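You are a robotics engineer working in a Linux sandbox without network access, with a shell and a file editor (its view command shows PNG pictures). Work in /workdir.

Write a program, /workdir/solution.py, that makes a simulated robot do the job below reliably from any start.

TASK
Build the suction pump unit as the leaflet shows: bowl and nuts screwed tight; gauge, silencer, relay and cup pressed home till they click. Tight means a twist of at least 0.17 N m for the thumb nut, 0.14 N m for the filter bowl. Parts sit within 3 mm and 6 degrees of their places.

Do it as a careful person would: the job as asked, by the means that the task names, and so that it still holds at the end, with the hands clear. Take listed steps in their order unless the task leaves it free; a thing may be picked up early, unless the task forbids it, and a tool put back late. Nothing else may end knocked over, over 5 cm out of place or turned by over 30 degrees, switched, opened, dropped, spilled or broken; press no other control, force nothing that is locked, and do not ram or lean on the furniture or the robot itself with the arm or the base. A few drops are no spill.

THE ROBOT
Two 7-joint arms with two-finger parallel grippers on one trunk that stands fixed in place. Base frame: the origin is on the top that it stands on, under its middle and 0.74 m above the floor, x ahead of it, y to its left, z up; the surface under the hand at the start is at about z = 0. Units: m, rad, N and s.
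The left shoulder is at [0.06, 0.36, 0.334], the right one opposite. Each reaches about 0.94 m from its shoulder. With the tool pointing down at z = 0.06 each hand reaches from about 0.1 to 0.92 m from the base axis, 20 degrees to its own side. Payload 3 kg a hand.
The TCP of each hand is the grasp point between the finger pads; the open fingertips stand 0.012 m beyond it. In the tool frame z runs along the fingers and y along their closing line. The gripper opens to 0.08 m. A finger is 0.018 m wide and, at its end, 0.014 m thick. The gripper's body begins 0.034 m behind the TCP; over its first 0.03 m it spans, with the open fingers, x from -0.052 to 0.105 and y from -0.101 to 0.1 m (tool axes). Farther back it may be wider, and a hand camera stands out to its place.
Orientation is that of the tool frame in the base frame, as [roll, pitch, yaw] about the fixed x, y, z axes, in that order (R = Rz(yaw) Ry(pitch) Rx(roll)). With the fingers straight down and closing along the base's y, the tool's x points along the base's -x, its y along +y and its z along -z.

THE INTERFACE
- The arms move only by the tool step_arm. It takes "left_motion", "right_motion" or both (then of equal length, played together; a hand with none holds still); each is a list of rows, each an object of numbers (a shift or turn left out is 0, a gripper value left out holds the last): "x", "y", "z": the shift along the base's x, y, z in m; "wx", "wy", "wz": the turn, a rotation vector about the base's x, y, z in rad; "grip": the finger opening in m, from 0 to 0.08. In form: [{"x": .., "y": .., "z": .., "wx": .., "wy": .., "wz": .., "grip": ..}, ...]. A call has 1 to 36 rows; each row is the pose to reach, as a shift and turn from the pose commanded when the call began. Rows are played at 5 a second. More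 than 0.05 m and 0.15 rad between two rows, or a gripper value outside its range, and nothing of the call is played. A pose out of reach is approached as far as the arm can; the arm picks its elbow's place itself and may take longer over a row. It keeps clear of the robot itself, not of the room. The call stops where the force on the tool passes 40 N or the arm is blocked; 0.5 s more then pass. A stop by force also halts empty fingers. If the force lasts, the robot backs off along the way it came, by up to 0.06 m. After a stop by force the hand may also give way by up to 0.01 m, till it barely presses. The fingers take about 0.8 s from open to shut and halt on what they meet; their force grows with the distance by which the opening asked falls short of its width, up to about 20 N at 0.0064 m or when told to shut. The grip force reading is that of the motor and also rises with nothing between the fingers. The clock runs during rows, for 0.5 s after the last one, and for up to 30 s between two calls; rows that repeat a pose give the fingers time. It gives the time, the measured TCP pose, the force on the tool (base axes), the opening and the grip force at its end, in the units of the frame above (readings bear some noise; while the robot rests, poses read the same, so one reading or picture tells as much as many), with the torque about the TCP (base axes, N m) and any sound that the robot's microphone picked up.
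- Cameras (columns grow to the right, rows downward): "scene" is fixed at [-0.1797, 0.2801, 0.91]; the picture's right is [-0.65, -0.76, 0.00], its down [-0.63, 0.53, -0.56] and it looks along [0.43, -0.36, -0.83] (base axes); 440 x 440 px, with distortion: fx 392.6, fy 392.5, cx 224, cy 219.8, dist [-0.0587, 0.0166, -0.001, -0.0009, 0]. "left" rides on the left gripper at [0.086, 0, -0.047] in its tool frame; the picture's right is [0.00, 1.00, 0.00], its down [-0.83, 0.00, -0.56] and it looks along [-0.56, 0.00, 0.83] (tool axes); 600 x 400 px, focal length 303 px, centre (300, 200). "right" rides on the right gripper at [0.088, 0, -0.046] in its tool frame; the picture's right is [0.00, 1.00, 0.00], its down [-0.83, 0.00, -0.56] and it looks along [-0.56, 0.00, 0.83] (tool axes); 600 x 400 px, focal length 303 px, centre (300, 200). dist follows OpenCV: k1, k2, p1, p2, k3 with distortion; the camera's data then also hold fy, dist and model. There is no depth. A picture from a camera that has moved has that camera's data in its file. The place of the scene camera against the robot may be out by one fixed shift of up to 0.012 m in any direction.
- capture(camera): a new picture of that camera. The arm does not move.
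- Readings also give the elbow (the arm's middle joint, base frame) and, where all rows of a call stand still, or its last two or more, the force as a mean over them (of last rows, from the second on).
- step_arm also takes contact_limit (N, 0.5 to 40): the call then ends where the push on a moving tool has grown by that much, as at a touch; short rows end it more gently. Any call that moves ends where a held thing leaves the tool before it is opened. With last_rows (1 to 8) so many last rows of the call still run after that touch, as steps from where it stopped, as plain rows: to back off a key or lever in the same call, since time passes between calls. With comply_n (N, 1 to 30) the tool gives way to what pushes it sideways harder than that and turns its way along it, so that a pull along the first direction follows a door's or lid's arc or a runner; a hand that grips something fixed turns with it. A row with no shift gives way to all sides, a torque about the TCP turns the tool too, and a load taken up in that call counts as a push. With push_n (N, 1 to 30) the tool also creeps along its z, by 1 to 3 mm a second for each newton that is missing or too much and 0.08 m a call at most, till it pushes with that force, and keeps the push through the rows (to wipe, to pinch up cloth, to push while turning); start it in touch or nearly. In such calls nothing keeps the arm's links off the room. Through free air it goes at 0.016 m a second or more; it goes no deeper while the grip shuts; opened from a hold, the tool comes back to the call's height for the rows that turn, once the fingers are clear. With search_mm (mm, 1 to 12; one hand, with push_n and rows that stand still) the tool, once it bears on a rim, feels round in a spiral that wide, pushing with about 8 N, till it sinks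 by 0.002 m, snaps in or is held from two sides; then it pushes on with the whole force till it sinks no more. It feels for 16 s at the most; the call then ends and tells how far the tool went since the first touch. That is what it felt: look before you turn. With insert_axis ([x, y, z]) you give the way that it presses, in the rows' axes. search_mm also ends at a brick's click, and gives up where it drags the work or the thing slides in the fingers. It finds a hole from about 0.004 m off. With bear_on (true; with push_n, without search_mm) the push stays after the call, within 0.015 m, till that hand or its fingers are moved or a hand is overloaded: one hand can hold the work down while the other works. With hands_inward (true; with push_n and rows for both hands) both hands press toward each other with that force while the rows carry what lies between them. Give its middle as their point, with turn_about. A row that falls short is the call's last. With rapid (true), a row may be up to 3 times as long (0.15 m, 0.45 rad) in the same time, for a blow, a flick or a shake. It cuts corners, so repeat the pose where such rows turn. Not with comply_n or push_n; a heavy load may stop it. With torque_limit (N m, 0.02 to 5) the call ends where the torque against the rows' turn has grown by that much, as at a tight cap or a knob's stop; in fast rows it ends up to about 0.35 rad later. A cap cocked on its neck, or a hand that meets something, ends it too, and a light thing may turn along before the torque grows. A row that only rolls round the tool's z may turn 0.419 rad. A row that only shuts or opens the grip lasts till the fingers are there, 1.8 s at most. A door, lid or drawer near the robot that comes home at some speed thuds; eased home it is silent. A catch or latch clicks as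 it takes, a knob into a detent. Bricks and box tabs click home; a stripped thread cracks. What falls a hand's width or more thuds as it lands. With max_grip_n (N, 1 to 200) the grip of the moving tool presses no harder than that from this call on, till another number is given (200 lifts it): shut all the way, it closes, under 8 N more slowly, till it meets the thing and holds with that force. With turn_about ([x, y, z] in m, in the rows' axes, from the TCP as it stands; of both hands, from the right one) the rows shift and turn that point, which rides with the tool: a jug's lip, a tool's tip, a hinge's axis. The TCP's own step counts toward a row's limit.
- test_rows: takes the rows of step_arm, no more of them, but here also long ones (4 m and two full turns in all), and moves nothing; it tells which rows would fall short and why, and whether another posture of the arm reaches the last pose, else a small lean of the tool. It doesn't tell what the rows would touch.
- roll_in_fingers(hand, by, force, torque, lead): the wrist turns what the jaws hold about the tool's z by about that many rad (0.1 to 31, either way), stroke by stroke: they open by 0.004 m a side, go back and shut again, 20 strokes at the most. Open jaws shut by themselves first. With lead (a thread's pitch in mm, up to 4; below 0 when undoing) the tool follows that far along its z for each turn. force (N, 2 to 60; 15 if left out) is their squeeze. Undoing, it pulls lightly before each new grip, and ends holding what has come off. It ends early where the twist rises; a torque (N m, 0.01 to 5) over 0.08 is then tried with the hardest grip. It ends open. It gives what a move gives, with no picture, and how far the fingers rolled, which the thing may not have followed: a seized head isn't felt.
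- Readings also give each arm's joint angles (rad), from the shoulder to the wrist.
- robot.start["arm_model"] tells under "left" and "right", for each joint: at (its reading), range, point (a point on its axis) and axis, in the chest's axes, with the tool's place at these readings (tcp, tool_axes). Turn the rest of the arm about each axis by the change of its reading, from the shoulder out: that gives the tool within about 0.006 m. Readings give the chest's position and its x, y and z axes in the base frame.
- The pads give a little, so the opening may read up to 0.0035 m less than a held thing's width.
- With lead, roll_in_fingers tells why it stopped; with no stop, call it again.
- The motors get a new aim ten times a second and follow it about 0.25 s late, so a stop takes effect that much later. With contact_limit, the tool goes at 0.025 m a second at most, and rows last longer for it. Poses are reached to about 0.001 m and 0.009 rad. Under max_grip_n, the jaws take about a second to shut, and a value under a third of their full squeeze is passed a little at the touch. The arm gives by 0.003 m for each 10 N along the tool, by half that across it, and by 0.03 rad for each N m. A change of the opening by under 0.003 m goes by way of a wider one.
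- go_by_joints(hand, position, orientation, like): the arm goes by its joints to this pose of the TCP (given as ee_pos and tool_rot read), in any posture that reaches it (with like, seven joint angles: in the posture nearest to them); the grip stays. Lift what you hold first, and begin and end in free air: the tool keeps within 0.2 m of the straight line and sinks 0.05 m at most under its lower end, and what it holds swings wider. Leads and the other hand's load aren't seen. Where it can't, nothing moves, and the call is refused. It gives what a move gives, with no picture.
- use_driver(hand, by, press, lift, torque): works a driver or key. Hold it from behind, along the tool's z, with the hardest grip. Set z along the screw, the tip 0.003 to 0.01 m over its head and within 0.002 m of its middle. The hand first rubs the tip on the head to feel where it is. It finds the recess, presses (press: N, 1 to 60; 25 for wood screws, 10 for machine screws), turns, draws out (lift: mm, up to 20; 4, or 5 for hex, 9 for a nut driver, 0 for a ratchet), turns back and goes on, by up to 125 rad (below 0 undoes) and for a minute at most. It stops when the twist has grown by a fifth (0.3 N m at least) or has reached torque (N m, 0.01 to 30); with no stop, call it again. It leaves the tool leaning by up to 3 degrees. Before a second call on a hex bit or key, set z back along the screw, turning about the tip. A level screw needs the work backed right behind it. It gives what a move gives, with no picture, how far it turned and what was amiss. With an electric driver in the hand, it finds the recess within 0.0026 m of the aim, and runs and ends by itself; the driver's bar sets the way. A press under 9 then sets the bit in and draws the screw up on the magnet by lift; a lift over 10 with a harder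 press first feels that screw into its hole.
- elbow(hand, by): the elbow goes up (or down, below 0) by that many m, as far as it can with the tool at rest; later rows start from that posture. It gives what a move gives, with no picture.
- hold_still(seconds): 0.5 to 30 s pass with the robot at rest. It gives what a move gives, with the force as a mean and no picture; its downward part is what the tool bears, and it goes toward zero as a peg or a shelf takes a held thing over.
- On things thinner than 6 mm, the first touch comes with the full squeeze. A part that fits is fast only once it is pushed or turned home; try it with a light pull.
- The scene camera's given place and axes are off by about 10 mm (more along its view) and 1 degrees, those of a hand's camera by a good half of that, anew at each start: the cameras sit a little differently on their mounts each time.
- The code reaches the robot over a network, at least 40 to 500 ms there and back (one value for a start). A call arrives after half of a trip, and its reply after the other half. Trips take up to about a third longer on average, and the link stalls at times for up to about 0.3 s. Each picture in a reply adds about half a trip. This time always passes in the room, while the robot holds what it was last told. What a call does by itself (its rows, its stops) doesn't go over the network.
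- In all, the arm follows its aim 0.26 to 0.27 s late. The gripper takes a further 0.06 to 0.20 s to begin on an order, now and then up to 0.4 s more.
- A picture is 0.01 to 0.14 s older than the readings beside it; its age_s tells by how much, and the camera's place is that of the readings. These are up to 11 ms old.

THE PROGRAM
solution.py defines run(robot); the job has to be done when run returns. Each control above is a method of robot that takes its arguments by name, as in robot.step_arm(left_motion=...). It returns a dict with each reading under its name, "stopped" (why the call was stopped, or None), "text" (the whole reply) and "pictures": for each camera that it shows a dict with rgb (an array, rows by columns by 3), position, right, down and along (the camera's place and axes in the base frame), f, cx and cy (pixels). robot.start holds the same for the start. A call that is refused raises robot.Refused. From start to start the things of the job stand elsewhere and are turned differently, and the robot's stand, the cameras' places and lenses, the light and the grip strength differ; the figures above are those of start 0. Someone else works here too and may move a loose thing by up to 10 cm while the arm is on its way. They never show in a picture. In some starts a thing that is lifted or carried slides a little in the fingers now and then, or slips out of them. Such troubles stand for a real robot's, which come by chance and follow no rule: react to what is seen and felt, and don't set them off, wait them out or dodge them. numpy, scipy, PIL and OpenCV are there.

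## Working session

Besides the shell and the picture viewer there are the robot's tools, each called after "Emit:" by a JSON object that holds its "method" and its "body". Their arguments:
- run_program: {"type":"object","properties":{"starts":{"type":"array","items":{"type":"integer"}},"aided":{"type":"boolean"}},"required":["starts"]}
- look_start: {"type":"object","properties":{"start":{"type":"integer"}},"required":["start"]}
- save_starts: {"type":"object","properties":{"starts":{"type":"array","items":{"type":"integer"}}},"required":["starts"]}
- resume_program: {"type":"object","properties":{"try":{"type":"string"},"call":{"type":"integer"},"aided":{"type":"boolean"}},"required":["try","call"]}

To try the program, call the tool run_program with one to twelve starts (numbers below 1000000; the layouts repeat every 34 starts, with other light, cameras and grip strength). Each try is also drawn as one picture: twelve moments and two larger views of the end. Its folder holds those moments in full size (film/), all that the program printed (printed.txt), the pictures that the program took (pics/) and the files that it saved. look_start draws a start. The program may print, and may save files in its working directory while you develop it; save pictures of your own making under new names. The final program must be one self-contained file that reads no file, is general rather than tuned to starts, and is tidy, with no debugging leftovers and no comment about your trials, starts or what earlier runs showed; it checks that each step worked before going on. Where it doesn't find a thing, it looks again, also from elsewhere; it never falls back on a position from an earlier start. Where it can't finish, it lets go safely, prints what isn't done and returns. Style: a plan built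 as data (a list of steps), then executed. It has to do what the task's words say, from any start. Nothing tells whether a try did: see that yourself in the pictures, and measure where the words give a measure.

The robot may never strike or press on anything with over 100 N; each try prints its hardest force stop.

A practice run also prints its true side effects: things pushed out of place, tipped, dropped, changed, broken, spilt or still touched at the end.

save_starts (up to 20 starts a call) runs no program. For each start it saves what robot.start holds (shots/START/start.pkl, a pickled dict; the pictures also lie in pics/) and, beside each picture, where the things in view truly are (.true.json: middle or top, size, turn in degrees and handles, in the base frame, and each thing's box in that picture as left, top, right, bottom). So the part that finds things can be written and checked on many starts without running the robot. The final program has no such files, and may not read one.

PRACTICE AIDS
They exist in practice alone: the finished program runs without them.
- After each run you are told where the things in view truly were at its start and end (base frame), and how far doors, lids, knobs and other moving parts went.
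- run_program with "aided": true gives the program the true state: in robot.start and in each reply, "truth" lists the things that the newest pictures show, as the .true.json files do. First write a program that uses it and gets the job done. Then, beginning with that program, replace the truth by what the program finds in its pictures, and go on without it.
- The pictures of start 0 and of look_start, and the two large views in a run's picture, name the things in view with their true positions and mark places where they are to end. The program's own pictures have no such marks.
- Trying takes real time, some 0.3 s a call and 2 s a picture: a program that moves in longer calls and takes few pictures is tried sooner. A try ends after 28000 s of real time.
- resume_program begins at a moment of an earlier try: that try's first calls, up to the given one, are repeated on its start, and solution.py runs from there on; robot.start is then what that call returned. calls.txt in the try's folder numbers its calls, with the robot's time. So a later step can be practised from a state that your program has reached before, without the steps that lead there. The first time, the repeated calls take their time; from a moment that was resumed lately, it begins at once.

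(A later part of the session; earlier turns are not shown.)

```bash
cd /workdir; cat src/g_planner.py src/b_shapes.py
```

```text
# ---------------------------------------------------------------- choosing grasps

CRUISE = 0.105
STANDOFF = 0.12
HANDOVER_COST = 3.0
MEETING_PLACES = np.array([(0.37, 0.0, 0.22), (0.42, 0.0, 0.29), (0.46, 0.03, 0.37)])
DIAL = np.arange(24) * np.pi / 12
STROKES = (2.7, 1.8, 1.05, 0.5)
cost_of = attrgetter('cost')


def span_of(points, tools):
    """The opening with which the fingers pass some points freely on their way along each tool's axis."""
    x, y, z = np.moveaxis(apply(inv(tools), points), -1, 0)
    return 2 * np.where((np.abs(x) < 0.0105) & (z < 0.013), np.abs(y), 0).max(-1) + 0.009


@dataclass(eq=False)
class Grasp:
    """How the tool holds a part: its pose in the part's frame, and the width between the pads."""
    shape: Shape
    pose: np.ndarray
    width: float
    cost: float = 0.0

    @property
    def slant(self):
        return angle_between(self.pose[:3, 2], -UP)

    @property
    def load(self):
        return apply(inv(self.pose), self.shape.corners)

    @cached_property
    def span(self):
        return max(float(span_of(self.shape.cloud, self.pose)), self.width + 0.009)


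@dataclass
class Approach:
    """Ways for a hand to come down to a grasp in a straight line: tool poses, and for each the posture high above it."""
    cost: float
    hand: str
    grasp: Grasp
    opening: float
    tools: list
    hovers: list


@dataclass
class Meeting:
    """A way to pass a part: the giver's posture, the taker's postures before it closes in, and the taker's grasp."""
    cost: float
    giving: np.ndarray
    taking: list
    grasp: Grasp


@cache
def grasps(kind):
    """The grasps that a kind of part allows, from above, aslant, from the side and from below."""
    found = []
    for (rank, (height, width, *phase)), slant, depth in product(enumerate(kind.holds), range(-165, 181, 15), (1, 4, 7)):
        pose = spin(np.radians(sum(phase))) @ frame(turn(1, np.radians(slant)) @ DOWN, height * MM * UP)
        grasp = Grasp(kind.shape, pose @ shift(0, 0, -depth * MM), width * MM, 0.2 * rank + 0.03 * depth)
        points, boxes = apply(inv(grasp.pose), kind.shape.cloud), hand_boxes(grasp.width + 0.002)
        if box_distance(boxes, points).min() > 0 and box_distance(boxes[:len(PALM_BOXES)], points).min() > 0.007:
            found.append(grasp)
    return found


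def spins(kind, count=24):
    """The turns about its axis that leave a part looking the same."""
    count = kind.sides or count
    return spin(np.arange(count) * 2 * np.pi / count)


def pinch(gaps, least, ample=0.008):
    """The cost of going through narrow gaps."""
    return np.where(gaps > least, 1.5 * np.maximum(0, 1 - gaps / ample) ** 2, np.inf)


def rise_from(bottom):
    return max(0.05, CRUISE - bottom)


def descent(space, grasp, tools, opening, rise, costs=0.0, ways=UP, turning=0.0):
    """The best approach to any of some tool poses, with room to roll on by so much there; None if there is none.

    The way of each pose is how the hand shifts, on drawing back, for each metre that it rises.
    """
    costs, ways = costs + space.stigma(tools), ways + np.zeros((len(tools), 3))
    wrists = apply(tools, [[0, 0, -0.207]])[:, 0] - BASES[space.hand] - 0.334 * UP
    gaps = np.where(np.isfinite(costs) & (norm(wrists) < 0.83), 1.0, -1.0)
    for height in (0, 0.012, 0.03, 0.06, rise):
        live = np.flatnonzero(gaps > 0.0008)
        if len(live):
            gaps[live] = np.minimum(gaps[live], space.hand_gap(shift(height * ways[live]) @ tools[live], opening, reach=0.008))
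    costs = costs + pinch(gaps, 0.0008)
    live = np.argsort(costs)[:min(300, np.isfinite(costs).sum())]
    which, q = space.solutions(tools[live])
    which, found = live[which], []
    prices = np.where(q[:, 6] + turning < space.limits[1, 6] - 0.04, costs[which], np.inf)
    for cost, k, posture in space.choices(which, q, prices, 16):
        line = follow(space.hand, posture, shift(np.outer([0.33, 0.67, 1], rise * ways[k])) @ tools[k])
        rolled = follow(space.hand, posture + turning * np.eye(7)[6], tools[k] @ spin(np.arange(turning, -0.01, -0.3)))
        if space.allows(np.vstack([line, rolled])):
            whirl = min(5, (np.abs(np.diff(line, axis=0, prepend=[posture])).max() / 0.25) ** 3)
            found.append((cost + whirl + max(0, space.strain(line[-1]) - space.strain(posture)), tools[k], line[-1]))
        if len(found) > 3 and cost > min(map(first, found)):
            break
    if not found:
        return None
    costs, tools, hovers = zip(*[one for one in sorted(found, key=first) if one[0] < min(map(first, found)) + 3])
    return Approach(costs[0], space.hand, grasp, opening, tools, hovers)


def cheapest(options):
    return min(filter(None, options), key=cost_of, default=None)


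@cache
def fine_hand_model(opening):
    fingers, rest = hand_boxes(opening, fingers_only=True), np.reshape(PALM_BOXES + WRIST_BOXES, (-1, 3, 2)) * MM
    return np.vstack([fingers, rest]), np.vstack([box_points(fingers, 0.003), box_points(rest, 0.01)])


def hands_gap(poses, opening, other_opening):
    """The least room between a hand and the other one at some poses in its tool frame."""
    (boxes, points), (other_boxes, other_points) = (fine_hand_model(round(o, 3)) for o in (opening, other_opening))
    return min(box_distance(boxes, apply(poses, other_points)).min(),
               box_distance(other_boxes, apply(inv(poses), points)).min())


@cache
def mates(kind, held, wanted):
    """The spins of a grasp by which a second hand can take a held part, the best first, each with its cost."""
    found, backs = [], shift(np.outer([0.008, 0.016, 0.028, 0.045, 0.07], UP))
    for pose in spins(kind, 4) @ wanted.pose:
        relative = inv(held.pose) @ pose
        if relative[2, 2] < 0.4 and (gap := hands_gap(relative[None], held.width, wanted.span)) > 0.002:
            gap = min(gap, hands_gap(relative @ inv(backs), held.width, wanted.span),
                      hands_gap(backs @ relative, held.span, wanted.width))
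            if gap > 0.002:
                found.append((2 * pinch(gap, 0.002) + 0.3 * abs(relative[1, 1]), Grasp(kind.shape, pose, wanted.width)))
    return sorted(found, key=first)


class Planner:
    """Finds the best chain of grasps that takes a part to its seat: in one hand, or passed once or twice."""

    def __init__(self, bench, part, seat=None, drop=0.0):
        self.bench, self.part, self.seat, self.drop, self.kind = bench, part, seat, drop, KINDS[part.name]
        self.others = bench.things(without=part)
        for name in ('space', 'picking', 'seating', 'meeting'):
            setattr(self, name, cache(getattr(self, name)))

    def space(self, hand, with_part=None):
        """A hand's surroundings, with the part where it lies, in its seat, or left out."""
        part = self.part.at(self.seat) if with_part == 'seated' else self.part
        return self.bench.space(hand, self.others + [part] * bool(with_part))

    def pick_poses(self, grasp):
        """The tool poses of a grasp on the loose part that do not lean too far, and the cost of each lean."""
        poses = [self.part.pose]
        if self.kind.flips and abs(self.part.axis[2]) < 0.5:
            poses.append(flipped(self.part).pose)
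        if not self.kind.sides:
            poses = [pose @ spin(np.arctan2(pose[2, 1], pose[2, 0])) for pose in poses]
        tools = np.vstack([pose @ spins(self.kind) @ grasp.pose for pose in poses])
        lean, skew = angle_between(tools[:, :3, 2], -UP), np.abs(tools[:, 2, 1])
        fair = (lean < 0.9) & (skew < 0.55)
        return tools[fair], (lean[fair] / 0.6) ** 2 + 2 * skew[fair] ** 2

    def picking(self, hand, grasp):
        tools, costs = self.pick_poses(grasp)
        space, rise = self.space(hand, 'lying'), rise_from(self.part.bottom)
        wide = descent(space, grasp, tools, min(grasp.span + 0.008, 0.08), rise, costs)
        if wide and wide.cost < costs.min() + 0.9:
            return wide
        return cheapest([wide, descent(space, grasp, tools, grasp.span - 0.001, rise, costs + 0.1)])

    def seating(self, hand, grasp):
        options = []
        for drop in {0.0, self.drop}:
            tools = shift(drop * UP) @ self.seat @ spins(self.kind) @ grasp.pose
            shut = self.space(hand).hand_gap(tools, grasp.width, reach=0.002)
            costs = np.where(shut > 0.0008, (grasp.slant / 0.52) ** 2 + 150 * drop, np.inf)
            rise = rise_from(self.seat[2, 3] + drop)
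            options.append(descent(self.space(hand, 'seated'), grasp, tools, grasp.span - 0.002, rise, costs))
        return cheapest(options)

    def rough_poses(self, height, yaw, lean, skew, depth):
        """Tool poses with a point of the part's axis between the pads, their openings, and what lean and misfit cost."""
        rots = turn(2, yaw) @ turn(1, lean) @ turn(0, skew) @ DOWN
        inset = np.c_[np.tanh(9 * rots[:, 2, 0]) * (depth - 0.003), 0 * depth, -depth]
        tools = frame(rots, apply(self.part.pose, np.outer(height, UP))) @ shift(inset)
        spans = np.hstack([span_of(self.part.cloud(), some) for some in np.array_split(tools, 20)])
        closing = np.abs(rots[:, :, 1] @ self.part.pose[:3, :3])
        square = closing.max(1) if self.kind.sides else np.maximum(closing[:, 2], norm(closing[:, :2]))
        costs = (np.arccos(square.clip(0, 1)) / 0.35) ** 2 + (lean / 0.7) ** 2 + 4 * skew ** 2 + (depth / 0.007) ** 3
        return tools, np.ceil(spans / 0.004) * 0.004, costs

    def ways_out(self, tools):
        """Upright and slanting ways to draw the part out: each one's tool pose, its shift per rise, and its cost."""
        which, veer = lattice(range(len(tools)), (0, 0.45, -0.45, 0.85, -0.85)).T
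        sides = tools[which.astype(int), :3, 1]
        ways = np.einsum('nij,nj->ni', rotmat(veer[:, None] * sides), UP - sides * sides[:, 2:])
        ways, cloud = ways / ways[:, 2:], self.part.cloud()
        passed = cloud[::len(cloud) // 80] + np.multiply.outer([0.012, 0.025, 0.04, 0.06], ways)[:, :, None]
        room = cKDTree(self.space('right').points).query(passed, distance_upper_bound=0.004)[0].min((0, 2))
        return which.astype(int), ways, np.where((room < 0.004) & (veer != 0), np.inf, veer ** 2)

    def snatching(self):
        """The best rough pick, good only for moving the part aside, or None. The search closes in on near misses."""
        part, random, best = self.part, np.random.default_rng(0), None
        heights = [part.shape.middle[2]] + [hold[0] * MM for hold in self.kind.holds[:2]]
        heading = np.arctan2(*part.pose[1::-1, 2 if abs(part.axis[2]) < 0.95 else 0])
        trials = lattice(heights, heading + DIAL, ticks(1.3, 0.26), (0, 0.25, -0.25), (0.003, 0.007, 0.0093))
        for _ in range(5):
            tools, openings, costs = self.rough_poses(*trials.T)
            gaps = np.full(len(tools), -1.0)
            for opening in np.unique(openings[openings < 0.081]):
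                live = np.flatnonzero((openings == opening) & (costs < (best.cost - 0.3 if best else 9)))
                gaps[live] = self.space('right', 'lying').hand_gap(tools[live], opening, reach=0.008)
                live = live[gaps[live] > 0.0008]
                live = live[np.argsort(costs[live])[:150]]
                for hand in HANDS if len(live) else ():
                    which, ways, prices = self.ways_out(tools[live])
                    best = cheapest([best, descent(self.space(hand, 'lying'), None, tools[live[which]], opening,
                                                   rise_from(part.bottom), costs[live[which]] + prices, ways)])
            if best and best.cost < 4:
                break
            trials = trials[np.argsort(0.0003 * costs - gaps)[:120]].repeat(20, 0)
            trials += random.normal(0, (0.002, 0.1, 0.08, 0.06, 0.001), trials.shape)
            trials = trials.clip((min(heights), -9, -1.4, -0.4, 0.002), (max(heights), 12, 1.4, 0.4, 0.0095))
        return best

    def meeting(self, giver, held, wanted):
        taker, side = OTHER[giver], 1 if giver == 'right' else -1
        for price, grasp in mates(self.kind, held, wanted)[:2]:
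            relative = inv(held.pose) @ grasp.pose
            across = unit(UP - relative[:3, 2])
            ahead = unit(np.cross(across, np.cross(UP + relative[:3, 2] + [1e-3, 0, 0], across)))
            level = np.diag([-side, side, -1]) @ np.array([np.cross(across, ahead), across, ahead])
            place, yaw, roll, pitch = lattice(range(len(MEETING_PLACES)), (0, 0.45, -0.45), (0, 0.4, -0.4), HEADINGS).T
            givers = frame(turn(2, yaw) @ turn(0, roll) @ turn(1, pitch) @ level, MEETING_PLACES[place.astype(int)])
            fair = np.flatnonzero(np.maximum(givers[:, 2, 2], (givers @ relative)[:, 2, 2]) < 0.2)
            costs = 0.2 * place[fair]
            for hand, tools in ((giver, givers[fair]), (taker, givers[fair] @ relative @ shift(0, 0, -STANDOFF))):
                which, q = self.space(hand).solutions(tools, 0.35)
                least = np.full(len(fair), np.inf)
                np.minimum.at(least, which, self.space(hand).strain(q))
                costs += least
            for k in np.argsort(costs)[:12]:
                if postures := self.meeting_postures(giver, held, givers[fair[k]], givers[fair[k]] @ relative):
                    return Meeting(price + costs[k] / 2, *postures, grasp)
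        return None

    def meeting_postures(self, giver, held, giving, taking):
        """Postures from which the giver can draw back and the taker can close in, or None."""
        postures = [None]
        for hand, start, way in ((giver, giving, -STANDOFF), (OTHER[giver], taking @ shift(0, 0, -STANDOFF), STANDOFF)):
            space = self.bench.space(hand, self.others, postures[0], transit=True)
            alone = self.bench.space(hand, self.others, transit=True)
            line = start @ shift(np.outer([0, 0.33, 0.67, 1], way * UP))
            if space.hand_gap(line[:1], 0.06)[0] < 0.015 or alone.hand_gap(line, 0.06, held.load).min() < 0.015:
                return None
            lines = [follow(hand, q, line) for _, _, q in space.choices(*space.solutions(line[:1]), 0, 4, 0.025)]
            postures = [q[0] for q in lines if alone.allows(q)]
            if not postures:
                return None
            if hand == giver:
                offered = postures[0]
        return offered, postures

    def chains(self, held):
        """Each hand that may begin, with the grasps that follow one another and the least that they cost."""
        every = grasps(self.kind)
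        upright = [g for g in every if g.slant < 0.3]
        sideways = [g for g in every if round(np.degrees(g.slant)) in (90, 135, 180)]
        tails = [()] + [(g,) for g in upright] + [(a, b) for a in sideways for b in upright if b.slant < 0.1]
        prices = [sum(g.cost + HANDOVER_COST for g in tail) + sum((g.slant / 0.52) ** 2 for g in tail[-1:]) for tail in tails]
        if held:
            starts = [(0, held.hand, held.grasp)]
        else:
            starts = [(g.cost + costs.min(), hand, g) for g in every if len(costs := self.pick_poses(g)[1]) for hand in HANDS]
        return sorted(((cost + (price if tail else (slant / 0.52) ** 2), hand, (grasp, *tail))
                       for cost, hand, grasp in starts for slant in [grasp.slant]
                       for price, tail in zip(prices, tails) if tail or slant < 0.85), key=first)

    def best(self, held=None):
        """The moves of the cheapest chain, if any: a pick unless the part is held, the meetings, and the seating."""
        best, least = None, np.inf
        for bound, hand, chain in self.chains(held):
            if bound + 1.0 >= least:
                break
            hands = [hand, OTHER[hand], hand][:len(chain)]
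            passes = list(zip(hands, chain, chain[1:]))
            if not (last := self.seating(hands[-1], chain[-1])) or not (held or self.picking(hand, chain[0])):
                continue
            moves = [] if held else [self.picking(hand, chain[0])]
            cost = sum(m.cost for m in moves + [last]) + sum(g.cost for g in chain) + HANDOVER_COST * len(passes)
            if cost + 0.5 >= least or not all(mates(self.kind, a, b) for _, a, b in passes):
                continue
            if cost + sum(mates(self.kind, a, b)[0][0] + 0.8 for _, a, b in passes) < least:
                meetings = [self.meeting(*one) for one in passes]
                if all(meetings) and (cost := cost + sum(m.cost for m in meetings)) < least:
                    best, least = moves + meetings + [last], cost
        return best

    def from_above(self, grasps, opening, turning=0.0):
        """The best approach from straight above to the seated part, with room to turn it by so much; or None."""
        options = []
        for hand, grasp in product(HANDS, grasps):
            space, tools = self.space(hand), self.seat @ spin(DIAL) @ grasp.pose
            gaps = space.hand_gap(tools, opening, reach=0.008)
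            swept = np.min([np.roll(gaps, k) for k in range(int(np.ceil(turning / 0.265)) + 1)], 0)
            costs = grasp.cost + pinch(swept, 0.0003)
            options.append(descent(space, grasp, tools, opening, rise_from(self.seat[2, 3]), costs, turning=turning))
        return cheapest(options)

    def screwing(self):
        """The best approach for turning the seated part and the stroke that it leaves room for, or None."""
        upright, options = [g for g in grasps(self.kind) if g.slant < 0.1 and g.cost < 0.25], []
        for price, stroke in enumerate(STROKES):
            if all(price + 0.5 < option[0] for option in options):
                if approach := self.from_above(upright, upright[0].width + 0.0075, stroke):
                    options.append((price + approach.cost, approach, stroke))
        return min(options, key=first)[1:] if options else None


# ---------------------------------------------------------------- the kit

def corner_guides(at, inner, thick, length, z0, z1):
    a, b, c = inner, inner + thick, inner + thick - length
    return [slab(*sorted((at[0] + sx * x0, at[0] + sx * b)), *sorted((at[1] + sy * y0, at[1] + sy * b)), z0, z1, 'dark')
            for sx, sy in product((-1, 1), (-1, 1)) for x0, y0 in ((a, c), (c, a))]


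NEST, STUD_A, STUD_B, VENT, SOCKET = (-50, 42), (-100, 42), (0, 42), (52, 42), (97.4, 42)
BARB, PORT, FILTER, VALVE = (-98, -42), (-45, -42), (24, -42), (92, -42)
HEX = np.pi / 6
CHASSIS = Shape(
    block(240, 150, 0, 8, 'slate'), slab(-115.7, 115.7, -64, -20, 8, 25.5, 'steel'),
    rod(8.9, 25.5, 33.3, 'blue', PORT), mouth(4.5, 33.3, PORT),
    rod(12.8, 25.5, 32.5, 'steel', FILTER), rod(3.4, 32.5, 48, 'brass', FILTER),
    block(29.6, 29.6, 25.5, 36.6, 'brass', VALVE), rod(4.4, 36.6, 65.7, 'steel', VALVE),
    rod(2.9, 65.7, 81.5, 'steel', VALVE),
    rod(8, 25.5, 33.2, 'brass', BARB, sides=6, phase=HEX), rod(2.9, 33.2, 42, 'brass', BARB),
    rod(9, 8, 27.3, 'brass', VENT, sides=6, phase=HEX), rod(7, 27.3, 31.6, 'blue', VENT), mouth(3.3, 31.6, VENT),
    *[s for at in (STUD_A, STUD_B) for s in (rod(5.8, 8, 45.9, 'brass', at, sides=6, phase=HEX),
                                             rod(2.9, 45.9, 63.3, 'steel', at))],
    *corner_guides(NEST, 21.3, 3.6, 12.7, 8, 27),
    block(35.3, 35.3, 8, 14, 'dark', SOCKET), *corner_guides(SOCKET, 14.7, 2.95, 13.3, 14, 24.2))
LARGE_BOARD = Shape(block(200, 250, 0, 8, 'wood'), *[block(8, 56, 8, 20, 'wood', (x, 85)) for x in (-31, 31)])
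LADEN_BOARD = Shape(*LARGE_BOARD.solids, block(123.8, 45.6, 20, 25, 'blue', (0, 85.7)))
SMALL_BOARD = Shape(block(149.6, 229.6, 0, 8, 'wood'), rod(2.5, 8, 16, 'wood', (40, -76)),
                    *[s for x, r in ((-38, 4.7), (40, 3.7)) for s in (rod(r + 6, 8, 28.3, 'wood', (x, 72)), mouth(r, 28.3, (x, 72)))])
PANEL = Shape(slab(0, 100, 0, 460, 0, 12, 'wood'), slab(1, 74, 17, 83, 12, 62, 'steel'), slab(1, 74, 107, 173, 12, 62, 'steel'),
              slab(1, 72, 195, 455, 12, 66, 'hole'), rod(19, 62, 78, 'dark', (50, 50)),
              rod(15.5, 62, 104, 'amber', (50, 140), rims='sharp soft'), spacing=0.008)


def on_leaflet(corners, paint, below=-0.1, above=0.1):
    """A patch of the leaflet's sloping face, from its corners across and up that face."""
    ring = np.array(corners, float)
    face = frame(turn(0, np.radians(57)), (0, -107, 0))
    return Solid(*[apply(face, np.c_[ring, np.full(len(ring), z)]) * MM for z in (below, above)], paint)


def printed(u0, u1, v0, v1, paint='any', *heights):
    return on_leaflet([(u0, v0), (u1, v0), (u1, v1), (u0, v1)], paint, *heights)


LEAFLET = Shape(printed(-250, 250, 0, 368, 'grey', -2, 0), printed(86, 212, 45, 92, 'hole'), printed(86, 212, 15, 44),
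                on_leaflet([(-98, 37), (19, 15), (37, 57), (-75, 80)], 'hole'),
                *[printed(-242, 242, v - 0.8, v + 0.8) for v in (8, 109, 211)],
                *[printed(u - 0.8, u + 0.8, *v) for u, *v in (
                    (-242, 8, 312), (-121, 8, 312), (0, 109, 312), (60.5, 8, 109), (121, 109, 312), (242, 8, 312))],
                spacing=0.008)
LEAFLET_STAND = Shape(Solid(slab(-254, 254, -109, 112, 0, 0).lower, slab(-254, 254, 92, 112, 0, 312).upper, 'grey'),
                      spacing=1)


@dataclass(eq=False)
class Kind:
    """A kind of part.

    marks: the paints that it is spotted by, each with the least and the greatest radius of its patch.
    holds: where the fingers may close on it, the best first: height, width and, if any, spin in degrees.
    tilts: the tilts of its axis that it may be found at, in degrees.
    sides: how many turns about its axis look alike; 0 if it is round.
    flips: whether its two ends are alike.
    perch: how far above the boards it is kept.
    """
    shape: Shape
    marks: dict
    holds: list
    tilts: tuple = (0, 25, 50, 70, 90, 110, 180)
    sides: int = 0
    flips: bool = False
    perch: float = 0


KINDS = {
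    'rubber pad': Kind(
        Shape(block(39.6, 39.6, 0, 12, 'red')), {'red': (5, 26)}, [(8.5, 39.6)], (0, 20, 45, 90), 4, True),
    'vacuum pump': Kind(
        Shape(block(39.8, 39.8, 0, 21.4, 'grey'), rod(13.9, 21.4, 54, 'steel', rims='sharp soft'),
              rod(11.8, 54, 56.6, 'dark', rims='sharp soft'), rod(3.4, 56.6, 59.5, 'dark', rims='sharp soft')),
        {'dark': (3, 15)}, [(43, 27.8), (43, 27.8, 30), (43, 27.8, 60), (10, 39.8)], (0, 15, 90, 110), 4),
    'clamp plate': Kind(
        Shape(block(123.8, 45.6, 0, 5, 'blue'),
              *[mouth(radius, z, (x, 0), 'any') for radius, x in ((15, 0), (4.1, 50), (4.1, -50)) for z in (0, 5)]),
        {'blue': (8, 26)}, [(2.5, 45.6)], (0,), 2, True, 16),
    'thumb nut': Kind(
        Shape(rod(6.6, 0, 4.2, 'brass'), rod(11.6, 4.2, 13, 'brass'), mouth(3.2, 0), mouth(3.2, 13), spacing=0.003),
        {'brass': (3.5, 16)}, [(10, 23.2)], (0, 20, 40, 65, 90, 120, 150, 180)),
    'valve coil': Kind(
        Shape(rod(13.9, 0, 30, 'dark'), mouth(5, 0), mouth(5, 30)),
        {'dark': (9, 22)}, [(19, 27.8), (25, 27.8), (6, 27.8)], (0, 20, 70, 90), flips=True),
    'filter element': Kind(
        Shape(rod(9.4, 0, 30, 'cream'), mouth(4.5, 0, paint='any'), mouth(4.5, 30, paint='any')),
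        {'white': (2, 12)}, [(19, 18.8), (25, 18.8), (6, 18.8)], (0, 20, 70, 90), flips=True),
    'filter bowl': Kind(
        Shape(rod(17.8, 0, 11, 'dark'), rod(17.5, 11, 44, 'glass', rims='sharp soft'),
              rod(17.5, 44, 47.6, 'glass', flare=14.4, rims='joined soft')),
        {'glass': (7, 22)}, [(34, 35), (22, 35), (9, 35.5)], (0, 15, 75, 90, 105, 180)),
    'vacuum gauge': Kind(
        Shape(rod(2.4, 0, 2, 'brass', flare=3.7, rims='soft joined'), rod(3.7, 2, 16.1, 'brass', rims='joined joined'),
              rod(7.5, 16.1, 24.4, 'brass', rims='soft joined'), rod(20.7, 24.4, 40.3, 'dark', rims='soft soft'),
              mouth(19.1, 40.9, paint='dial')),
        {'dark': (4, 24), 'white': (7, 22)}, [(33, 41.6), (5, 7.4)], (0, 20, 38, 55, 72, 90, 160, 180)),
    'bronze silencer': Kind(
        Shape(rod(1.3, 0, 2.1, 'brass', flare=2.8, rims='soft joined'), rod(2.8, 2.1, 16, 'brass', rims='joined sharp'),
              rod(7.8, 16, 40, 'bronze', rims='sharp joined'), rod(7.8, 40, 44, 'bronze', flare=4.9, rims='joined soft'), spacing=0.003),
        {'bronze': (4, 11)}, [(30, 15.6), (36, 15.6), (19, 15.6), (14, 15.6)], (0, 60, 75, 90, 105, 180)),
    'relay': Kind(
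        Shape(block(25.4, 25.4, 0, 31.6, 'orange')),
        {'orange': (7, 22)}, [(21, 25.4), (26, 25.4), (6, 25.4)], (0, 20, 45, 70, 90), 4, True),
    'suction cup': Kind(
        Shape(rod(7.4, 0, 12.7, 'sky', rims='sharp soft'), rod(7.4, 12.7, 17, 'sky', flare=11.9, rims='joined sharp'),
              rod(11.9, 17, 20.5, 'sky', flare=7.3, rims='joined sharp'), rod(7.3, 20.5, 28, 'sky', flare=13.5, rims='joined sharp'), spacing=0.003),
        {'sky': (4, 16)}, [(24, 27), (3, 14.8)], (0, 25, 55, 72, 90, 160, 180))}
```

```bash
cd /workdir; cat src/c_arms.py src/x_log.py
```

```text
# ---------------------------------------------------------------- the arms' geometry

HANDS = ('right', 'left')
OTHER = {'left': 'right', 'right': 'left'}
BASES = {'left': np.array([0.06, 0.36, 0.0]), 'right': np.array([0.06, -0.36, 0.0])}
LINKS = [frame(turn(0, twist * QUARTER), (a, 0, 0)) @ shift(0, 0, d) for twist, a, d in (
    (0, 0, 0.334), (-1, 0, 0), (1, 0, 0.316), (1, 0.0825, 0), (-1, -0.0825, 0.384), (1, 0, 0), (1, 0.088, 0))]
TOOL = frame(turn(2, np.pi), (0, 0, 0.207))
# Joint angle = reading * sign + offset.
JOINT_SIGNS = {'left': np.array([-1, 1, -1, -1, -1, -1, -1]), 'right': np.array([1, 1, 1, -1, 1, -1, 1])}
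JOINT_OFFSETS = np.array([0, 0, 0, 0, 0, np.pi, 0])

# Balls that cover each link: link, x, y, z, radius.
BALLS = np.array([
    (0, 0, -75, 0, 57), (0, 0, -20, 0, 60), (0, 0, -15, -70, 62), (0, 0, 0, -120, 60), (0, 0, 0, -170, 60),
    (1, 0, 0, 20, 60), (1, 0, 0, 75, 57), (1, 0, -70, 20, 62), (1, 0, -120, 0, 60), (1, 0, -170, 0, 58),
    (2, 0, 0, -100, 60), (2, 20, 10, -55, 60), (2, 82, 60, 0, 55), (2, 70, 25, -10, 58),
    (3, 0, 0, 20, 57), (3, 0, 0, 60, 55), (3, -50, 40, 20, 60), (3, -82, 95, 0, 60),
    (4, 0, 0, -230, 60), (4, 0, 30, -190, 52), (4, 0, 70, -140, 37), (4, 0, 80, -100, 36), (4, 0, 85, -55, 40),
    (4, 0, 80, 0, 52), (4, 0, 35, 0, 52),
    (5, 0, 0, 5, 52), (5, 45, 10, 0, 52), (5, 88, 40, 0, 50), (5, 88, -15, 0, 48),
    (6, 0, 0, 75, 48), (6, 0, 65, 82, 27), (6, 0, -65, 88, 20)], float)
BALL_LINKS, BALL_CENTRES, BALL_RADII = BALLS[:, 0].astype(int), BALLS[:, 1:4] * MM, BALLS[:, 4] * MM
HAND_BALLS = np.array([(0, y, -64, 42) for y in (-75, -25, 25, 75)] + [
    (92, 0, -54, 26), (50, 0, -75, 22), (-35, 0, -63, 32), (0, 35, -10, 32), (0, -35, -10, 32)]) * MM
# The hand as boxes in the tool frame: x0, x1, y0, y1, z0, z1. A finger's y counts from its pad.
PALM_BOXES = [(-23, 23, -102, 102, -100, -34), (-31, 31, -45, 45, -100, -70), (-52, -20, -19, 19, -83, -42),
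              (73, 107, -15, 15, -72, -35), (20, 80, -7, 7, -95, -58)]
FINGER_BOXES = [(-9, 9, 0, 14, -5, 12), (-9, 9, 4, 18, -11, -5), (-10, 10, 9, 22, -18, -11), (-10.5, 10.5, 10, 26, -34, -18)]
WRIST_BOXES = [(-44, 44, -44, 44, -215, -100), (-28, 28, -92, -40, -150, -98), (-20, 20, 40, 85, -135, -100)]
POLE = Thing('pole', Shape(
    Solid(rod(22, 100, 100, at=(-14, 0), sides=8).lower, rod(30, 900, 900, at=(-155, 0), sides=8).lower, 'dark'),
    slab(-210, -70, -90, 90, 780, 1100, 'dark'), rod(54, 0, 45, 'grey', (-8, 0), sides=12),
    rod(48, 45, 80, 'dark', (-8, 0), sides=8), slab(-125, 64, -30, 30, 72, 110, 'dark'), spacing=1))
FEET = Thing('feet', Shape(*[s for y in (-360, 360) for s in (
    rod(80, 0, 140, 'white', (58, y), flare=62, sides=12),
    slab(-96, 58, y - 96, y + 96, 0, 20), slab(-75, 58, y - 82, y + 82, 20, 95))], spacing=1))
# The robot's controls keep these balls of a hand (x, y, z, radius) off a line through each foot.
GUARDS = np.array([(0, y, -53, 153) for y in (-48, 0, 48)] + [(94, 0, -71, 115), (-55, 0, -56, 106)]) * MM
FOOT_LINES = np.vstack([np.linspace((-0.054, 0, 0.047), (0.005, 0, 0.124), 8) + base for base in BASES.values()])
RESTS = {hand: np.array([[swivel, -0.6, 0, -2.0, 0, 1.5, 0], [swivel, -0.5, 0, -2.2, 0, 1.7, 0]])
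         for hand, swivel in (('left', 0.6), ('right', 0.0))}


def forward(hand, q):
    """The poses of the seven links and of the tool, for one posture or an array of postures."""
    q = np.asarray(q, float)
    pose, poses = shift(BASES[hand]), []
    for k, link in enumerate(LINKS):
        pose = pose @ link @ spin(q[..., k])
        poses.append(pose)
    return np.stack(poses + [pose @ TOOL], -3)


def inverse(hand, pose, q7):
    """The two postures that reach a tool pose for each angle of the last joint; NaN where there is none."""
    wrist = pose @ inv(TOOL) @ spin(-q7) @ inv(LINKS[6])
    to_shoulder = BASES[hand] + LINKS[0][:3, 3] - wrist[..., :3, 3]
    offset, upper, fore = LINKS[3][0, 3], -LINKS[2][1, 3], LINKS[4][1, 3]
    a, b = np.hypot(upper, offset), np.hypot(fore, offset)
    with np.errstate(invalid='ignore'):
        q4 = (np.arccos((a * a + b * b - norm(to_shoulder) ** 2) / (2 * a * b))
              + np.arctan2(upper, offset) + np.arctan2(fore, offset) - 2 * np.pi)
        in4 = turn(2, -q4) @ [-offset, -upper, 0] - [-offset, fore, 0]
        in6 = np.einsum('...ji,...j->...i', wrist[..., :3, :3], to_shoulder)
        spread = np.arccos(in4[..., 1] / norm(in6[..., :2]))
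    postures = []
    for side in (1, -1):
        q6 = (np.arctan2(in6[..., 0], in6[..., 1]) + side * spread + 1) % (2 * np.pi) - 1
        r5 = wrist[..., :3, :3] @ turn(2, -q6) @ turn(0, -QUARTER)
        in5 = np.einsum('...ji,...j->...i', r5, to_shoulder) * np.sign(in4[..., :1])
        q5 = np.arctan2(-in5[..., 1], in5[..., 0])
        r3 = r5 @ turn(2, -q5) @ turn(0, QUARTER) @ turn(2, -q4) @ turn(0, -QUARTER)
        for lean in (1, -1):
            q1 = np.arctan2(lean * r3[..., 1, 2], lean * r3[..., 0, 2])
            q2 = lean * np.arccos(np.clip(r3[..., 2, 2], -1, 1))
            q3 = np.arctan2(lean * r3[..., 2, 1], -lean * r3[..., 2, 0])
            postures.append(np.stack([q1, q2, q3, q4, q5, q6, q7 + 0 * q1], -1))
    return np.stack(postures, -2)


def follow(hand, q, poses):
    """The postures along a row of tool poses when the joints move as little as they can."""
    q, postures = np.array(q, float), []
    for pose in poses:
        for _ in range(3):
            links = forward(hand, q)
            axes, tool = links[:7, :3, 2], links[7]
            jacobian = np.hstack([np.cross(axes, tool[:3, 3] - links[:7, :3, 3]), axes]).T
            miss = np.r_[pose[:3, 3] - tool[:3, 3], rotvec(pose[:3, :3] @ tool[:3, :3].T)]
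            q = q + jacobian.T @ np.linalg.solve(jacobian @ jacobian.T + 1e-4 * np.eye(6), miss)
        postures.append(q if norm(miss[:3]) < 0.003 else q * np.nan)
    return np.array(postures)


def link_balls(links):
    carriers = links[..., BALL_LINKS, :, :]
    return np.einsum('...bij,bj->...bi', carriers[..., :3, :3], BALL_CENTRES) + carriers[..., :3, 3]


def hand_boxes(opening, fingers_only=False):
    boxes = [] if fingers_only else list(PALM_BOXES)
    half = opening / 2 / MM
    for x0, x1, y0, y1, z0, z1 in FINGER_BOXES:
        boxes += [(x0, x1, half + y0, half + y1, z0, z1), (x0, x1, -half - y1, -half - y0, z0, z1)]
    return np.array(boxes).reshape(-1, 3, 2) * MM


def box_points(boxes, spacing):
    """Points along the edges of boxes."""
    points = []
    for box in boxes:
        ticks = [np.linspace(low, high, int((high - low) / spacing) + 2) for low, high in box]
        grid = np.stack(np.meshgrid(*ticks), -1).reshape(-1, 3)
        points.append(grid[(grid[:, :, None] == box).any(2).sum(1) >= 2])
    return np.vstack(points)


@cache
def hand_model(opening):
    boxes = hand_boxes(opening)
    return boxes, box_points(boxes, 0.03)


def box_distance(boxes, points):
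    """Signed distance from points to the nearest of some boxes."""
    middles, halves = (a.astype(np.float32)[..., None] for a in (boxes.mean(2), np.diff(boxes)[..., 0] / 2))
    flat, nearest = np.ascontiguousarray(points.reshape(-1, 3).T, np.float32), []
    for at in range(0, flat.shape[1] + 1, 2000):
        beyond = np.abs(flat[:, at:at + 2000] - middles) - halves
        nearest.append((np.sqrt((np.maximum(beyond, 0) ** 2).sum(1)) + np.minimum(beyond.max(1), 0)).min(0))
    return np.hstack(nearest).reshape(points.shape[:-1])


def arm_balls(hand, q):
    """Centres and radii of balls that cover an arm with its hand."""
    links = forward(hand, q)
    return np.vstack([link_balls(links), apply(links[7], HAND_BALLS[:, :3])]), np.r_[BALL_RADII, HAND_BALLS[:, 3]]


class Space:
    """What one arm has to keep clear of: furniture, the things on the table, the other arm and itself.

    Gaps to the robot's own body are counted short, since its controls insist on more room there.
    """

    def __init__(self, hand, limits, furniture, things, other_q, shunned=()):
        self.hand, self.limits, self.furniture, self.shunned = hand, limits, furniture, shunned
        self.points = np.vstack([t.cloud() for t in things] + [np.full((1, 3), 9.0)]).astype(np.float32)
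        self.points = self.points[self.points[:, 2] > 0.002]
        cells = np.unique(np.rint(self.points[self.points[:, 2] > 0.015] / 0.01) @ [1e6, 1e3, 1], return_index=True)[1]
        self.tree = cKDTree(self.points[self.points[:, 2] > 0.015][cells])
        self.balls, self.radii = arm_balls(OTHER[hand], other_q)

    def hand_gap(self, poses, opening, load=None, reach=0.04):
        """The room round the hand, and round a load given as points in the tool frame, at each tool pose."""
        boxes, probes = hand_model(round(opening, 3))
        if load is not None:
            bounds = np.stack([load.min(0), load.max(0)], -1)[None]
            boxes, probes = np.vstack([boxes, bounds]), np.vstack([probes, box_points(bounds, 0.03)])
        probes, back = apply(poses, probes), inv(poses).astype(np.float32)
        low, high = probes.min(1) - reach, probes.max(1) + reach
        guard = (norm(apply(poses, GUARDS[:, :3])[:, :, None] - FOOT_LINES).min(2) - GUARDS[:, 3]).min(1)
        gap = np.minimum(np.interp(guard, (-0.016, 0.008, 0.02), (-0.004, 0.008, 0.04)), probes[..., 2].min(1)).clip(None, reach)
        for thing in self.furniture + [POLE, FEET]:
            near = (gap > -0.008) & (thing.distance((low + high) / 2) < norm(high - low) / 2)
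            if near.any():
                gap[near] = np.minimum(gap[near], thing.distance(probes[near]).min(1) - 0.002)
        near = (norm(self.balls - poses[:, None, :3, 3]) < 0.3).any(0)
        if near.any():
            gap = np.minimum(gap, (box_distance(boxes, apply(back, self.balls[near])) - self.radii[near]).min(1) - 0.025)
        live = np.flatnonzero((low[:, 2] < 0.1) & (gap > -min(reach, 0.008)))
        for part in np.array_split(live, len(live) // 24 + 1) if len(live) else ():
            near = self.points[((self.points > low[part].min(0)) & (self.points < high[part].max(0))).all(1)]
            x, y, z = local = np.swapaxes(back[part, :3, :3] @ near.T + back[part, :3, 3:], 0, 1)
            below = boxes[len(PALM_BOXES):, :, 1].max(0) + reach
            k, point = np.nonzero((z < reach - 0.034) | (z < below[2]) & (np.abs(y) < below[1])
                                  & (np.abs(x) < np.abs(boxes[len(PALM_BOXES):, 0]).max() + reach))
            np.minimum.at(gap, part[k], box_distance(boxes, local[:, k, point].T))
        return gap

    def arm_gap(self, q):
        """The room round the arm's links in each posture."""
        links = forward(self.hand, q)
        balls = link_balls(links)
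        free, far, near, inner = BALL_LINKS >= 2, BALL_LINKS >= 4, BALL_LINKS <= 1, BALL_LINKS <= 3
        gaps = [balls[:, free, 2] - BALL_RADII[free],
                self.tree.query(balls[:, far], distance_upper_bound=0.1)[0] - BALL_RADII[far] - 0.003,
                POLE.distance(balls[:, free]) - BALL_RADII[free],
                FEET.distance(balls[:, far]) - BALL_RADII[far] - 0.035,
                (norm(balls[:, :, None] - self.balls) - self.radii).min(2) - BALL_RADII - 0.01,
                (norm(balls[:, far, None] - balls[:, None, near]) - BALL_RADII[near]).min(2) - BALL_RADII[far] - 0.005,
                box_distance(hand_boxes(0.08), apply(inv(links[:, 7]), balls[:, inner])) - BALL_RADII[inner] - 0.015]
        return np.hstack(gaps + [t.distance(balls[:, free]) - BALL_RADII[free] for t in self.furniture]).min(1)

    def joint_room(self, q):
        return np.nan_to_num(np.minimum(q - self.limits[0], self.limits[1] - q), nan=-1).min(-1)

    def allows(self, postures):
        return self.joint_room(postures).min() > 0.04 and self.arm_gap(postures).min() > 0.012

    def strain(self, q):
        """How awkward each posture is: twisted, folded, stretched, near a joint's end or like one that was refused."""
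        room = np.minimum(q - self.limits[0], self.limits[1] - q)
        tight = np.maximum(0, 1 - room / [0.4, 0.3, 0.4, 0.3, 0.4, 0.4, 0.4])
        twist = q ** 2 @ [0.03, 0, 0.3, 0, 0.15, 0, 0.01]
        refused = sum(5.0 * (np.abs(q - other).max(-1) < 0.3) for other in self.shunned)
        return twist + 2 * (tight ** 2).sum(-1) + 4 * np.maximum(0, q[..., 3] + 0.9) ** 2 + refused

    def stigma(self, poses):
        """The cost of each tool pose for being like one that led to trouble."""
        bad = forward(self.hand, np.reshape(self.shunned, (-1, 7)))[:, 7]
        apart = np.abs(poses[:, None] - bad)[..., :3, :] / [0.2, 0.2, 0.2, 0.015]
        return 4.0 * (apart.max((2, 3)) < 1).sum(1)

    def solutions(self, poses, step=0.1):
        """All postures within the joints' range that reach some tool poses, each with its pose's index."""
        q7 = np.arange(self.limits[0, 6] + 0.05, self.limits[1, 6] - 0.05, step)
        q = inverse(self.hand, poses[:, None], q7).reshape(len(poses), 4 * len(q7), 7)
        which, k = np.nonzero(self.joint_room(q) > 0.04)
        return which, q[which, k]

    def choices(self, which, q, costs, count, margin=0.012):
        """So many cheap postures with the links in the clear, all unlike each other: cost, pose's index, posture.

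        Of those that differ only in the last joint, two are taken.
        """
        costs, kept = costs + self.strain(q), []
        waiting = np.argsort(costs)[:np.isfinite(costs).sum()]
        for _ in range(25):
            if not len(waiting) or len(kept) > count + 3:
                break
            batch, waiting = waiting[:80], waiting[80:]
            gaps = self.arm_gap(q[batch])
            costs[batch] += np.where(gaps > margin, 2 * np.maximum(0, 1 - gaps / 0.05) ** 2, np.inf)
            batch = batch[np.argsort(costs[batch])[:(gaps > margin).sum()]]
            while len(batch):
                best = q[batch[0]]
                joints = 6 if any(np.abs(best - q[k])[:6].max() < 0.2 for k in kept) else 7
                kept.append(batch[0])
                batch, waiting = (some[np.abs(q[some] - best)[:, :joints].max(1) > 0.2] for some in (batch, waiting))
        return sorted(((costs[k], which[k], q[k]) for k in kept), key=first)[:count]

    def roomier(self, q, opening, load):
        """A posture near q from which the hand can swing off safely: q itself, unless the hand is close to something."""
        steps = 0.05 * unit(lattice((0, 1, -1), (0, 1, -1), (0, 1)))
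        poses = shift(np.multiply.outer([0.25, 0.5, 1], steps)) @ forward(self.hand, q)[7]
        gaps = self.hand_gap(poses.reshape(-1, 4, 4), opening, load).reshape(3, -1)
        for k in np.argsort(-gaps.sum(0)) if gaps[0, 0] < 0.015 else ():
            if gaps[2, k] > gaps[0, 0] + 0.004 and gaps[:, k].min() > gaps[0, 0] - 0.001:
                if self.allows(line := follow(self.hand, q, poses[:, k])):
                    return line[-1]
        return q

    def route(self, start, goal, opening, load, trail):
        """Postures to pass on the way from start to goal, the goal included; None where there is no way.

        Ways grow from both ends: by lifting the hand, by chance, by the posture of rest and back along the arm's trail.
        """
        def slack(q):
            hand = self.hand_gap(forward(self.hand, q)[:, 7], opening, load)
            return np.minimum(hand - 0.03, self.arm_gap(q) - 0.02)

        ends = np.array([start, goal])
        allowed = np.minimum(slack(ends), 0) - 0.002

        def clear(a, b):
            q = np.linspace(a, b, int(np.abs(b - a).max() / 0.05) + 2)
            away = np.abs(q[:, None] - ends).max(2)
            need = np.minimum((allowed + 0.02 * np.maximum(away - 0.3, 0)).min(1), 0)
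            return all((slack(q[k::4]) >= need[k::4]).all() for k in (2, 0, 1, 3) if len(q) > k)

        if clear(start, goal):
            return [goal]
        random, trees = np.random.default_rng(len(self.shunned)), [[[start]], [[goal]]]
        lifted = [(side, follow(self.hand, q, shift(np.outer([0.04, 0.08, 0.12], UP)) @ forward(self.hand, q)[7])[-1])
                  for side, q in enumerate(ends)]
        known, chance = [(1, RESTS[self.hand][0])] + [(0, q) for q in trail[::-1]], [(0, None), (1, None)]
        for side, via in lifted + 8 * chance + known + 50 * chance:
            tree = trees[side]
            if via is None:
                root = tree[random.integers(len(tree))][-1]
                via = root + random.uniform(0, 0.7) * (ends[1 - side] - root) + random.normal(0, 0.3, 7) - 0.15 * np.eye(7)[1]
            if self.joint_room(via) < 0.06 or self.strain(via) > 5 or slack(via[None])[0] < 0:
                continue
            joined = []
            for paths in (tree, trees[1 - side]):
                nearest = sorted(paths, key=lambda path: 0.3 * len(path) + norm(path[-1] - via))[:2]
                if not (path := next((path for path in nearest if clear(path[-1], via)), None)):
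                    break
                joined.append(path)
            if len(joined) == 2:
                way = joined[0] + [via] + joined[1][::-1]
                return (way[::-1] if side else way)[1:]
            tree += [path + [via] for path in joined]
        return None




# ================================================================ development logging (not in the final file)
import pickle, time, functools, traceback
np.set_printoptions(precision=3, suppress=True, linewidth=200)
DEV = dict(depth=0, truth=[], n=0, clock=0, file=None, states=[], shots=[], bench=None)


def log(*a):
    if DEV['file'] is None:
        DEV['file'] = open('log.txt', 'w')
    print('%3d %4.0f %3.0f' % (DEV['n'], DEV['clock'], time.process_time()), ' ' * DEV['depth'], *a, file=DEV['file'], flush=True)


def mm(v, d=1):
    return '[' + ' '.join('%.*f' % (d, x * 1e3) for x in np.ravel(v)) + ']'


def versus(thing):
    name = {'chassis': 'pump chassis'}.get(thing.name, thing.name)
    true = [t for t in DEV['truth'] if t['name'] == name and 'centre' in t]
    if not true:
        return ''
    t = min(true, key=lambda t: norm(np.array(t['centre']) - thing.centre))
    return ' err' + mm(thing.centre - t['centre']) + (' T%d' % t['tilt'] if abs(t['tilt'] - np.degrees(angle_between(thing.axis, UP))) > 2.5 else '')


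def show(x):
    if isinstance(x, Thing):
        return '<%s %s t%.0f y%.0f%s>' % (x.name, mm(x.centre, 0), np.degrees(angle_between(x.axis, UP)), np.degrees(np.arctan2(x.pose[1, 0], x.pose[0, 0])), versus(x))
    if isinstance(x, Grasp):
        return 'g%d/%.1f/w%.0f' % (round(np.degrees(x.slant)), x.pose[2, 3] * 1e3, x.width * 1e3)
    if isinstance(x, Approach):
        return '%s:%s t%.0f c%.1f' % (x.hand[0], show(x.grasp), np.degrees(angle_between(x.tools[0][:3, 2], -UP)), x.cost)
    if isinstance(x, Meeting):
        return 'pass>%s c%.1f' % (show(x.grasp), x.cost)
    if isinstance(x, Step):
        return x.part
    if isinstance(x, Hold):
        return 'hold %s %s' % (x.hand, show(x.grasp))
    if isinstance(x, View):
        return 'view#%s' % getattr(x, 'number', '')
    if isinstance(x, (list, tuple)):
        return '(' + ', '.join(map(show, x[:4])) + ')'
    if isinstance(x, np.ndarray):
        return mm(x[:3, 3]) if x.shape == (4, 4) else str(x) if x.size < 8 else 'array'
    if isinstance(x, (float, np.floating)):
        return '%.4g' % x
    return str(x)[:50]


def state(tag):
    b = DEV['bench']
    pack = lambda t: (t.name, t.pose.copy())
    DEV['states'].append(dict(
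        tag=tag, n=DEV['n'], wall=b.wall, furniture=[pack(t) for t in b.furniture], chassis=b.chassis and b.chassis.pose.copy(),
        back=b.furniture[-1].shape.corners[:, 0].min(),
        boards=[(t.shape is LARGE_BOARD, t.pose.copy()) for t in b.boards], fitted=[pack(t) for t in b.fitted],
        leads=[(*pack(t), s) for t, s in b.leads.items()], held=b.held and (b.held.hand, b.held.name, b.held.grasp.pose.copy(), b.held.grasp.width),
        cameras={h: (c.mount.copy(), list(c.greys)) for h, c in b.cameras.items()}, shunned={h: list(v) for h, v in b.shunned.items()},
        reading={k: v for k, v in b.body.reading.items() if k not in ('pictures', 'text', 'arm_model')}, truth=DEV['truth'], limits=b.body.limits))
    pickle.dump(DEV['states'], open('states.pkl', 'wb'))


def watch(owner, name, before=False, quiet=False, snapshot=False):
    inner = getattr(owner, name) if owner else globals()[name]

    @functools.wraps(inner)
    def outer(*a, **k):
        args = ' '.join(map(show, a[1:] if owner else a[:1]))
        if snapshot:
            state(name + ' ' + args)
        if before:
            log(name, args)
        DEV['depth'] += before
        try:
            r = inner(*a, **k)
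        except Trouble as e:
            DEV['depth'] -= before
            log('!!' if not getattr(e, 'told', 0) else '..', name, '' if before else args, e)
            e.told = 1
            raise
        DEV['depth'] -= before
        if not quiet and (r is not None or not before):
            log('=' if before else name + ' ' + args + ' =', show(r))
        return r
    setattr(owner, name, outer) if owner else globals().__setitem__(name, outer)


def logged_call(self, control, **k):
    DEV['n'] += 1
    if DEV['clock'] > DEV.get('limit', 3300):
        raise SystemExit('out of practice time')
    try:
        r = plain_call(self, control, **k)
    except Trouble as e:
        DEV['n'] -= 1
        log('REFUSED', str(e)[:260], np.round(k.get('like', 0), 2))
        raise
    DEV['clock'] = r.get('clock', DEV['clock'])
    if r.get('truth'):
        DEV['truth'] = r['truth']
    if control == 'test_rows':
        if 'fall short' in r['text']:
            log('TEST', r['text'][:300].replace('\n', ' '))
        return r
    if control == 'capture':
        return r
    hand = k.get('hand') or [x for x in k if x.endswith('_motion')][0][:-7]
    notes = [l[:200] for l in r['text'].split('\n') if not l.startswith(('left_', 'right_', 'clock', 'chest', 'truth', '{', '[', ' ', 'stops so', 'hardest', 'stopped in')) and 'joints allow' not in l and l]
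    rows = k.get(hand + '_motion')
    if control == 'go_by_joints' and np.abs(np.array(r[hand + '_joint angles']) - k['like']).max() > 0.1:
        log('DEVIATED', np.round(np.array(r[hand + '_joint angles']) - k['like'], 2), np.round(k['like'], 2))
    what = control if not rows else 'grip %.1f' % (rows[-1]['grip'] * 1e3) if 'x' not in rows[-1] else 'rows%d %s lim%s' % (len(rows), mm([rows[-1].get(c, 0) for c in 'xyz']), k.get('contact_limit', '-'))
    if control != 'go_by_joints' or notes or r['stopped']:
        log('   .', hand[0], what, '>', mm(r[hand + '_ee_pos']), 'F', np.round(r[hand + '_force']), 'o%.1f' % (r[hand + '_opening'] * 1e3), 'g%.0f' % r[hand + '_grasp_force'],
            ('STOP ' + r['stopped'][:110]) if r['stopped'] else '', notes or '', 'q7 %.2f' % self.joints(hand)[6] if control == 'roll_in_fingers' else '')
    return r


plain_call, Body.call = Body.call, logged_call
plain_snap, plain_init = Bench.snap, Bench.__init__


def logged_snap(self, hand):
    view = plain_snap(self, hand)
    view.number = DEV['n']
    DEV['shots'].append(dict(n=DEV['n'], hand=hand, tool=view.tool, opening=view.opening, truth=DEV['truth']))
    pickle.dump(DEV['shots'], open('shots.pkl', 'wb'))
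    return view


def logged_init(self, *a):
    plain_init(self, *a)
    DEV['bench'] = self


Bench.snap, Bench.__init__ = logged_snap, logged_init
for name in ('survey', 'find_chassis', 'examine'):
    watch(Bench, name, before=True)
watch(Bench, 'find', before=True, snapshot=True)
for name in ('look', 'refit_chassis'):
    watch(Bench, name)
watch(Bench, 'travel', quiet=True)
watch(Planner, 'best', snapshot=True)
watch(Planner, 'screwing')
watch(Planner, 'snatching')
for name in ('carry_out', 'make_room', 'pick', 'hand_over', 'set_down', 'insert', 'measure', 'press', 'screw'):
    watch(Fitter, name, before=True, snapshot=name in ('measure',))
for name in ('close_on', 'withdraw', 'feel'):
    watch(Fitter, name, quiet=name != 'close_on')
watch(Fitter, 'regard', snapshot=True)
for name in ('study', 'wall_foot'):
    watch(None, name)
plain_survey, plain_regard, plain_measure = Bench.survey, Fitter.regard, Fitter.measure


def logged_survey(self):
    plain_survey(self)
    log('WALL %.3f' % self.wall, show(self.chassis), *map(show, self.furniture[:2] + self.boards))
    for t in self.loose():
        log('  lead %.2f' % self.leads[t], show(t))
    log('  missing', self.missing(), 'spare', len(self.leads) - len(self.loose()))
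    state('surveyed')


def logged_regard(self, views):
    before = self.held_part()
    r = plain_regard(self, views)
    log('  in hand was', show(before), 'now', show(self.held_part()))
    return r


def logged_measure(self, step, hand, *a):
    plain_measure(self, step, hand, *a)
    log('  SITS at %.1f' % (self.placed.pose[2, 3] / MM), show(self.placed.at(self.bench.chassis.pose @ self.placed.pose)), show(self.bench.chassis))


Bench.survey, Fitter.regard, Fitter.measure = logged_survey, logged_regard, logged_measure
plain_run = run


def run(robot):
    try:
        plain_run(robot)
    except SystemExit:
        log('TIME LIMIT')
    except Exception:
        log(traceback.format_exc())
        raise
    finally:
        log('END')
```

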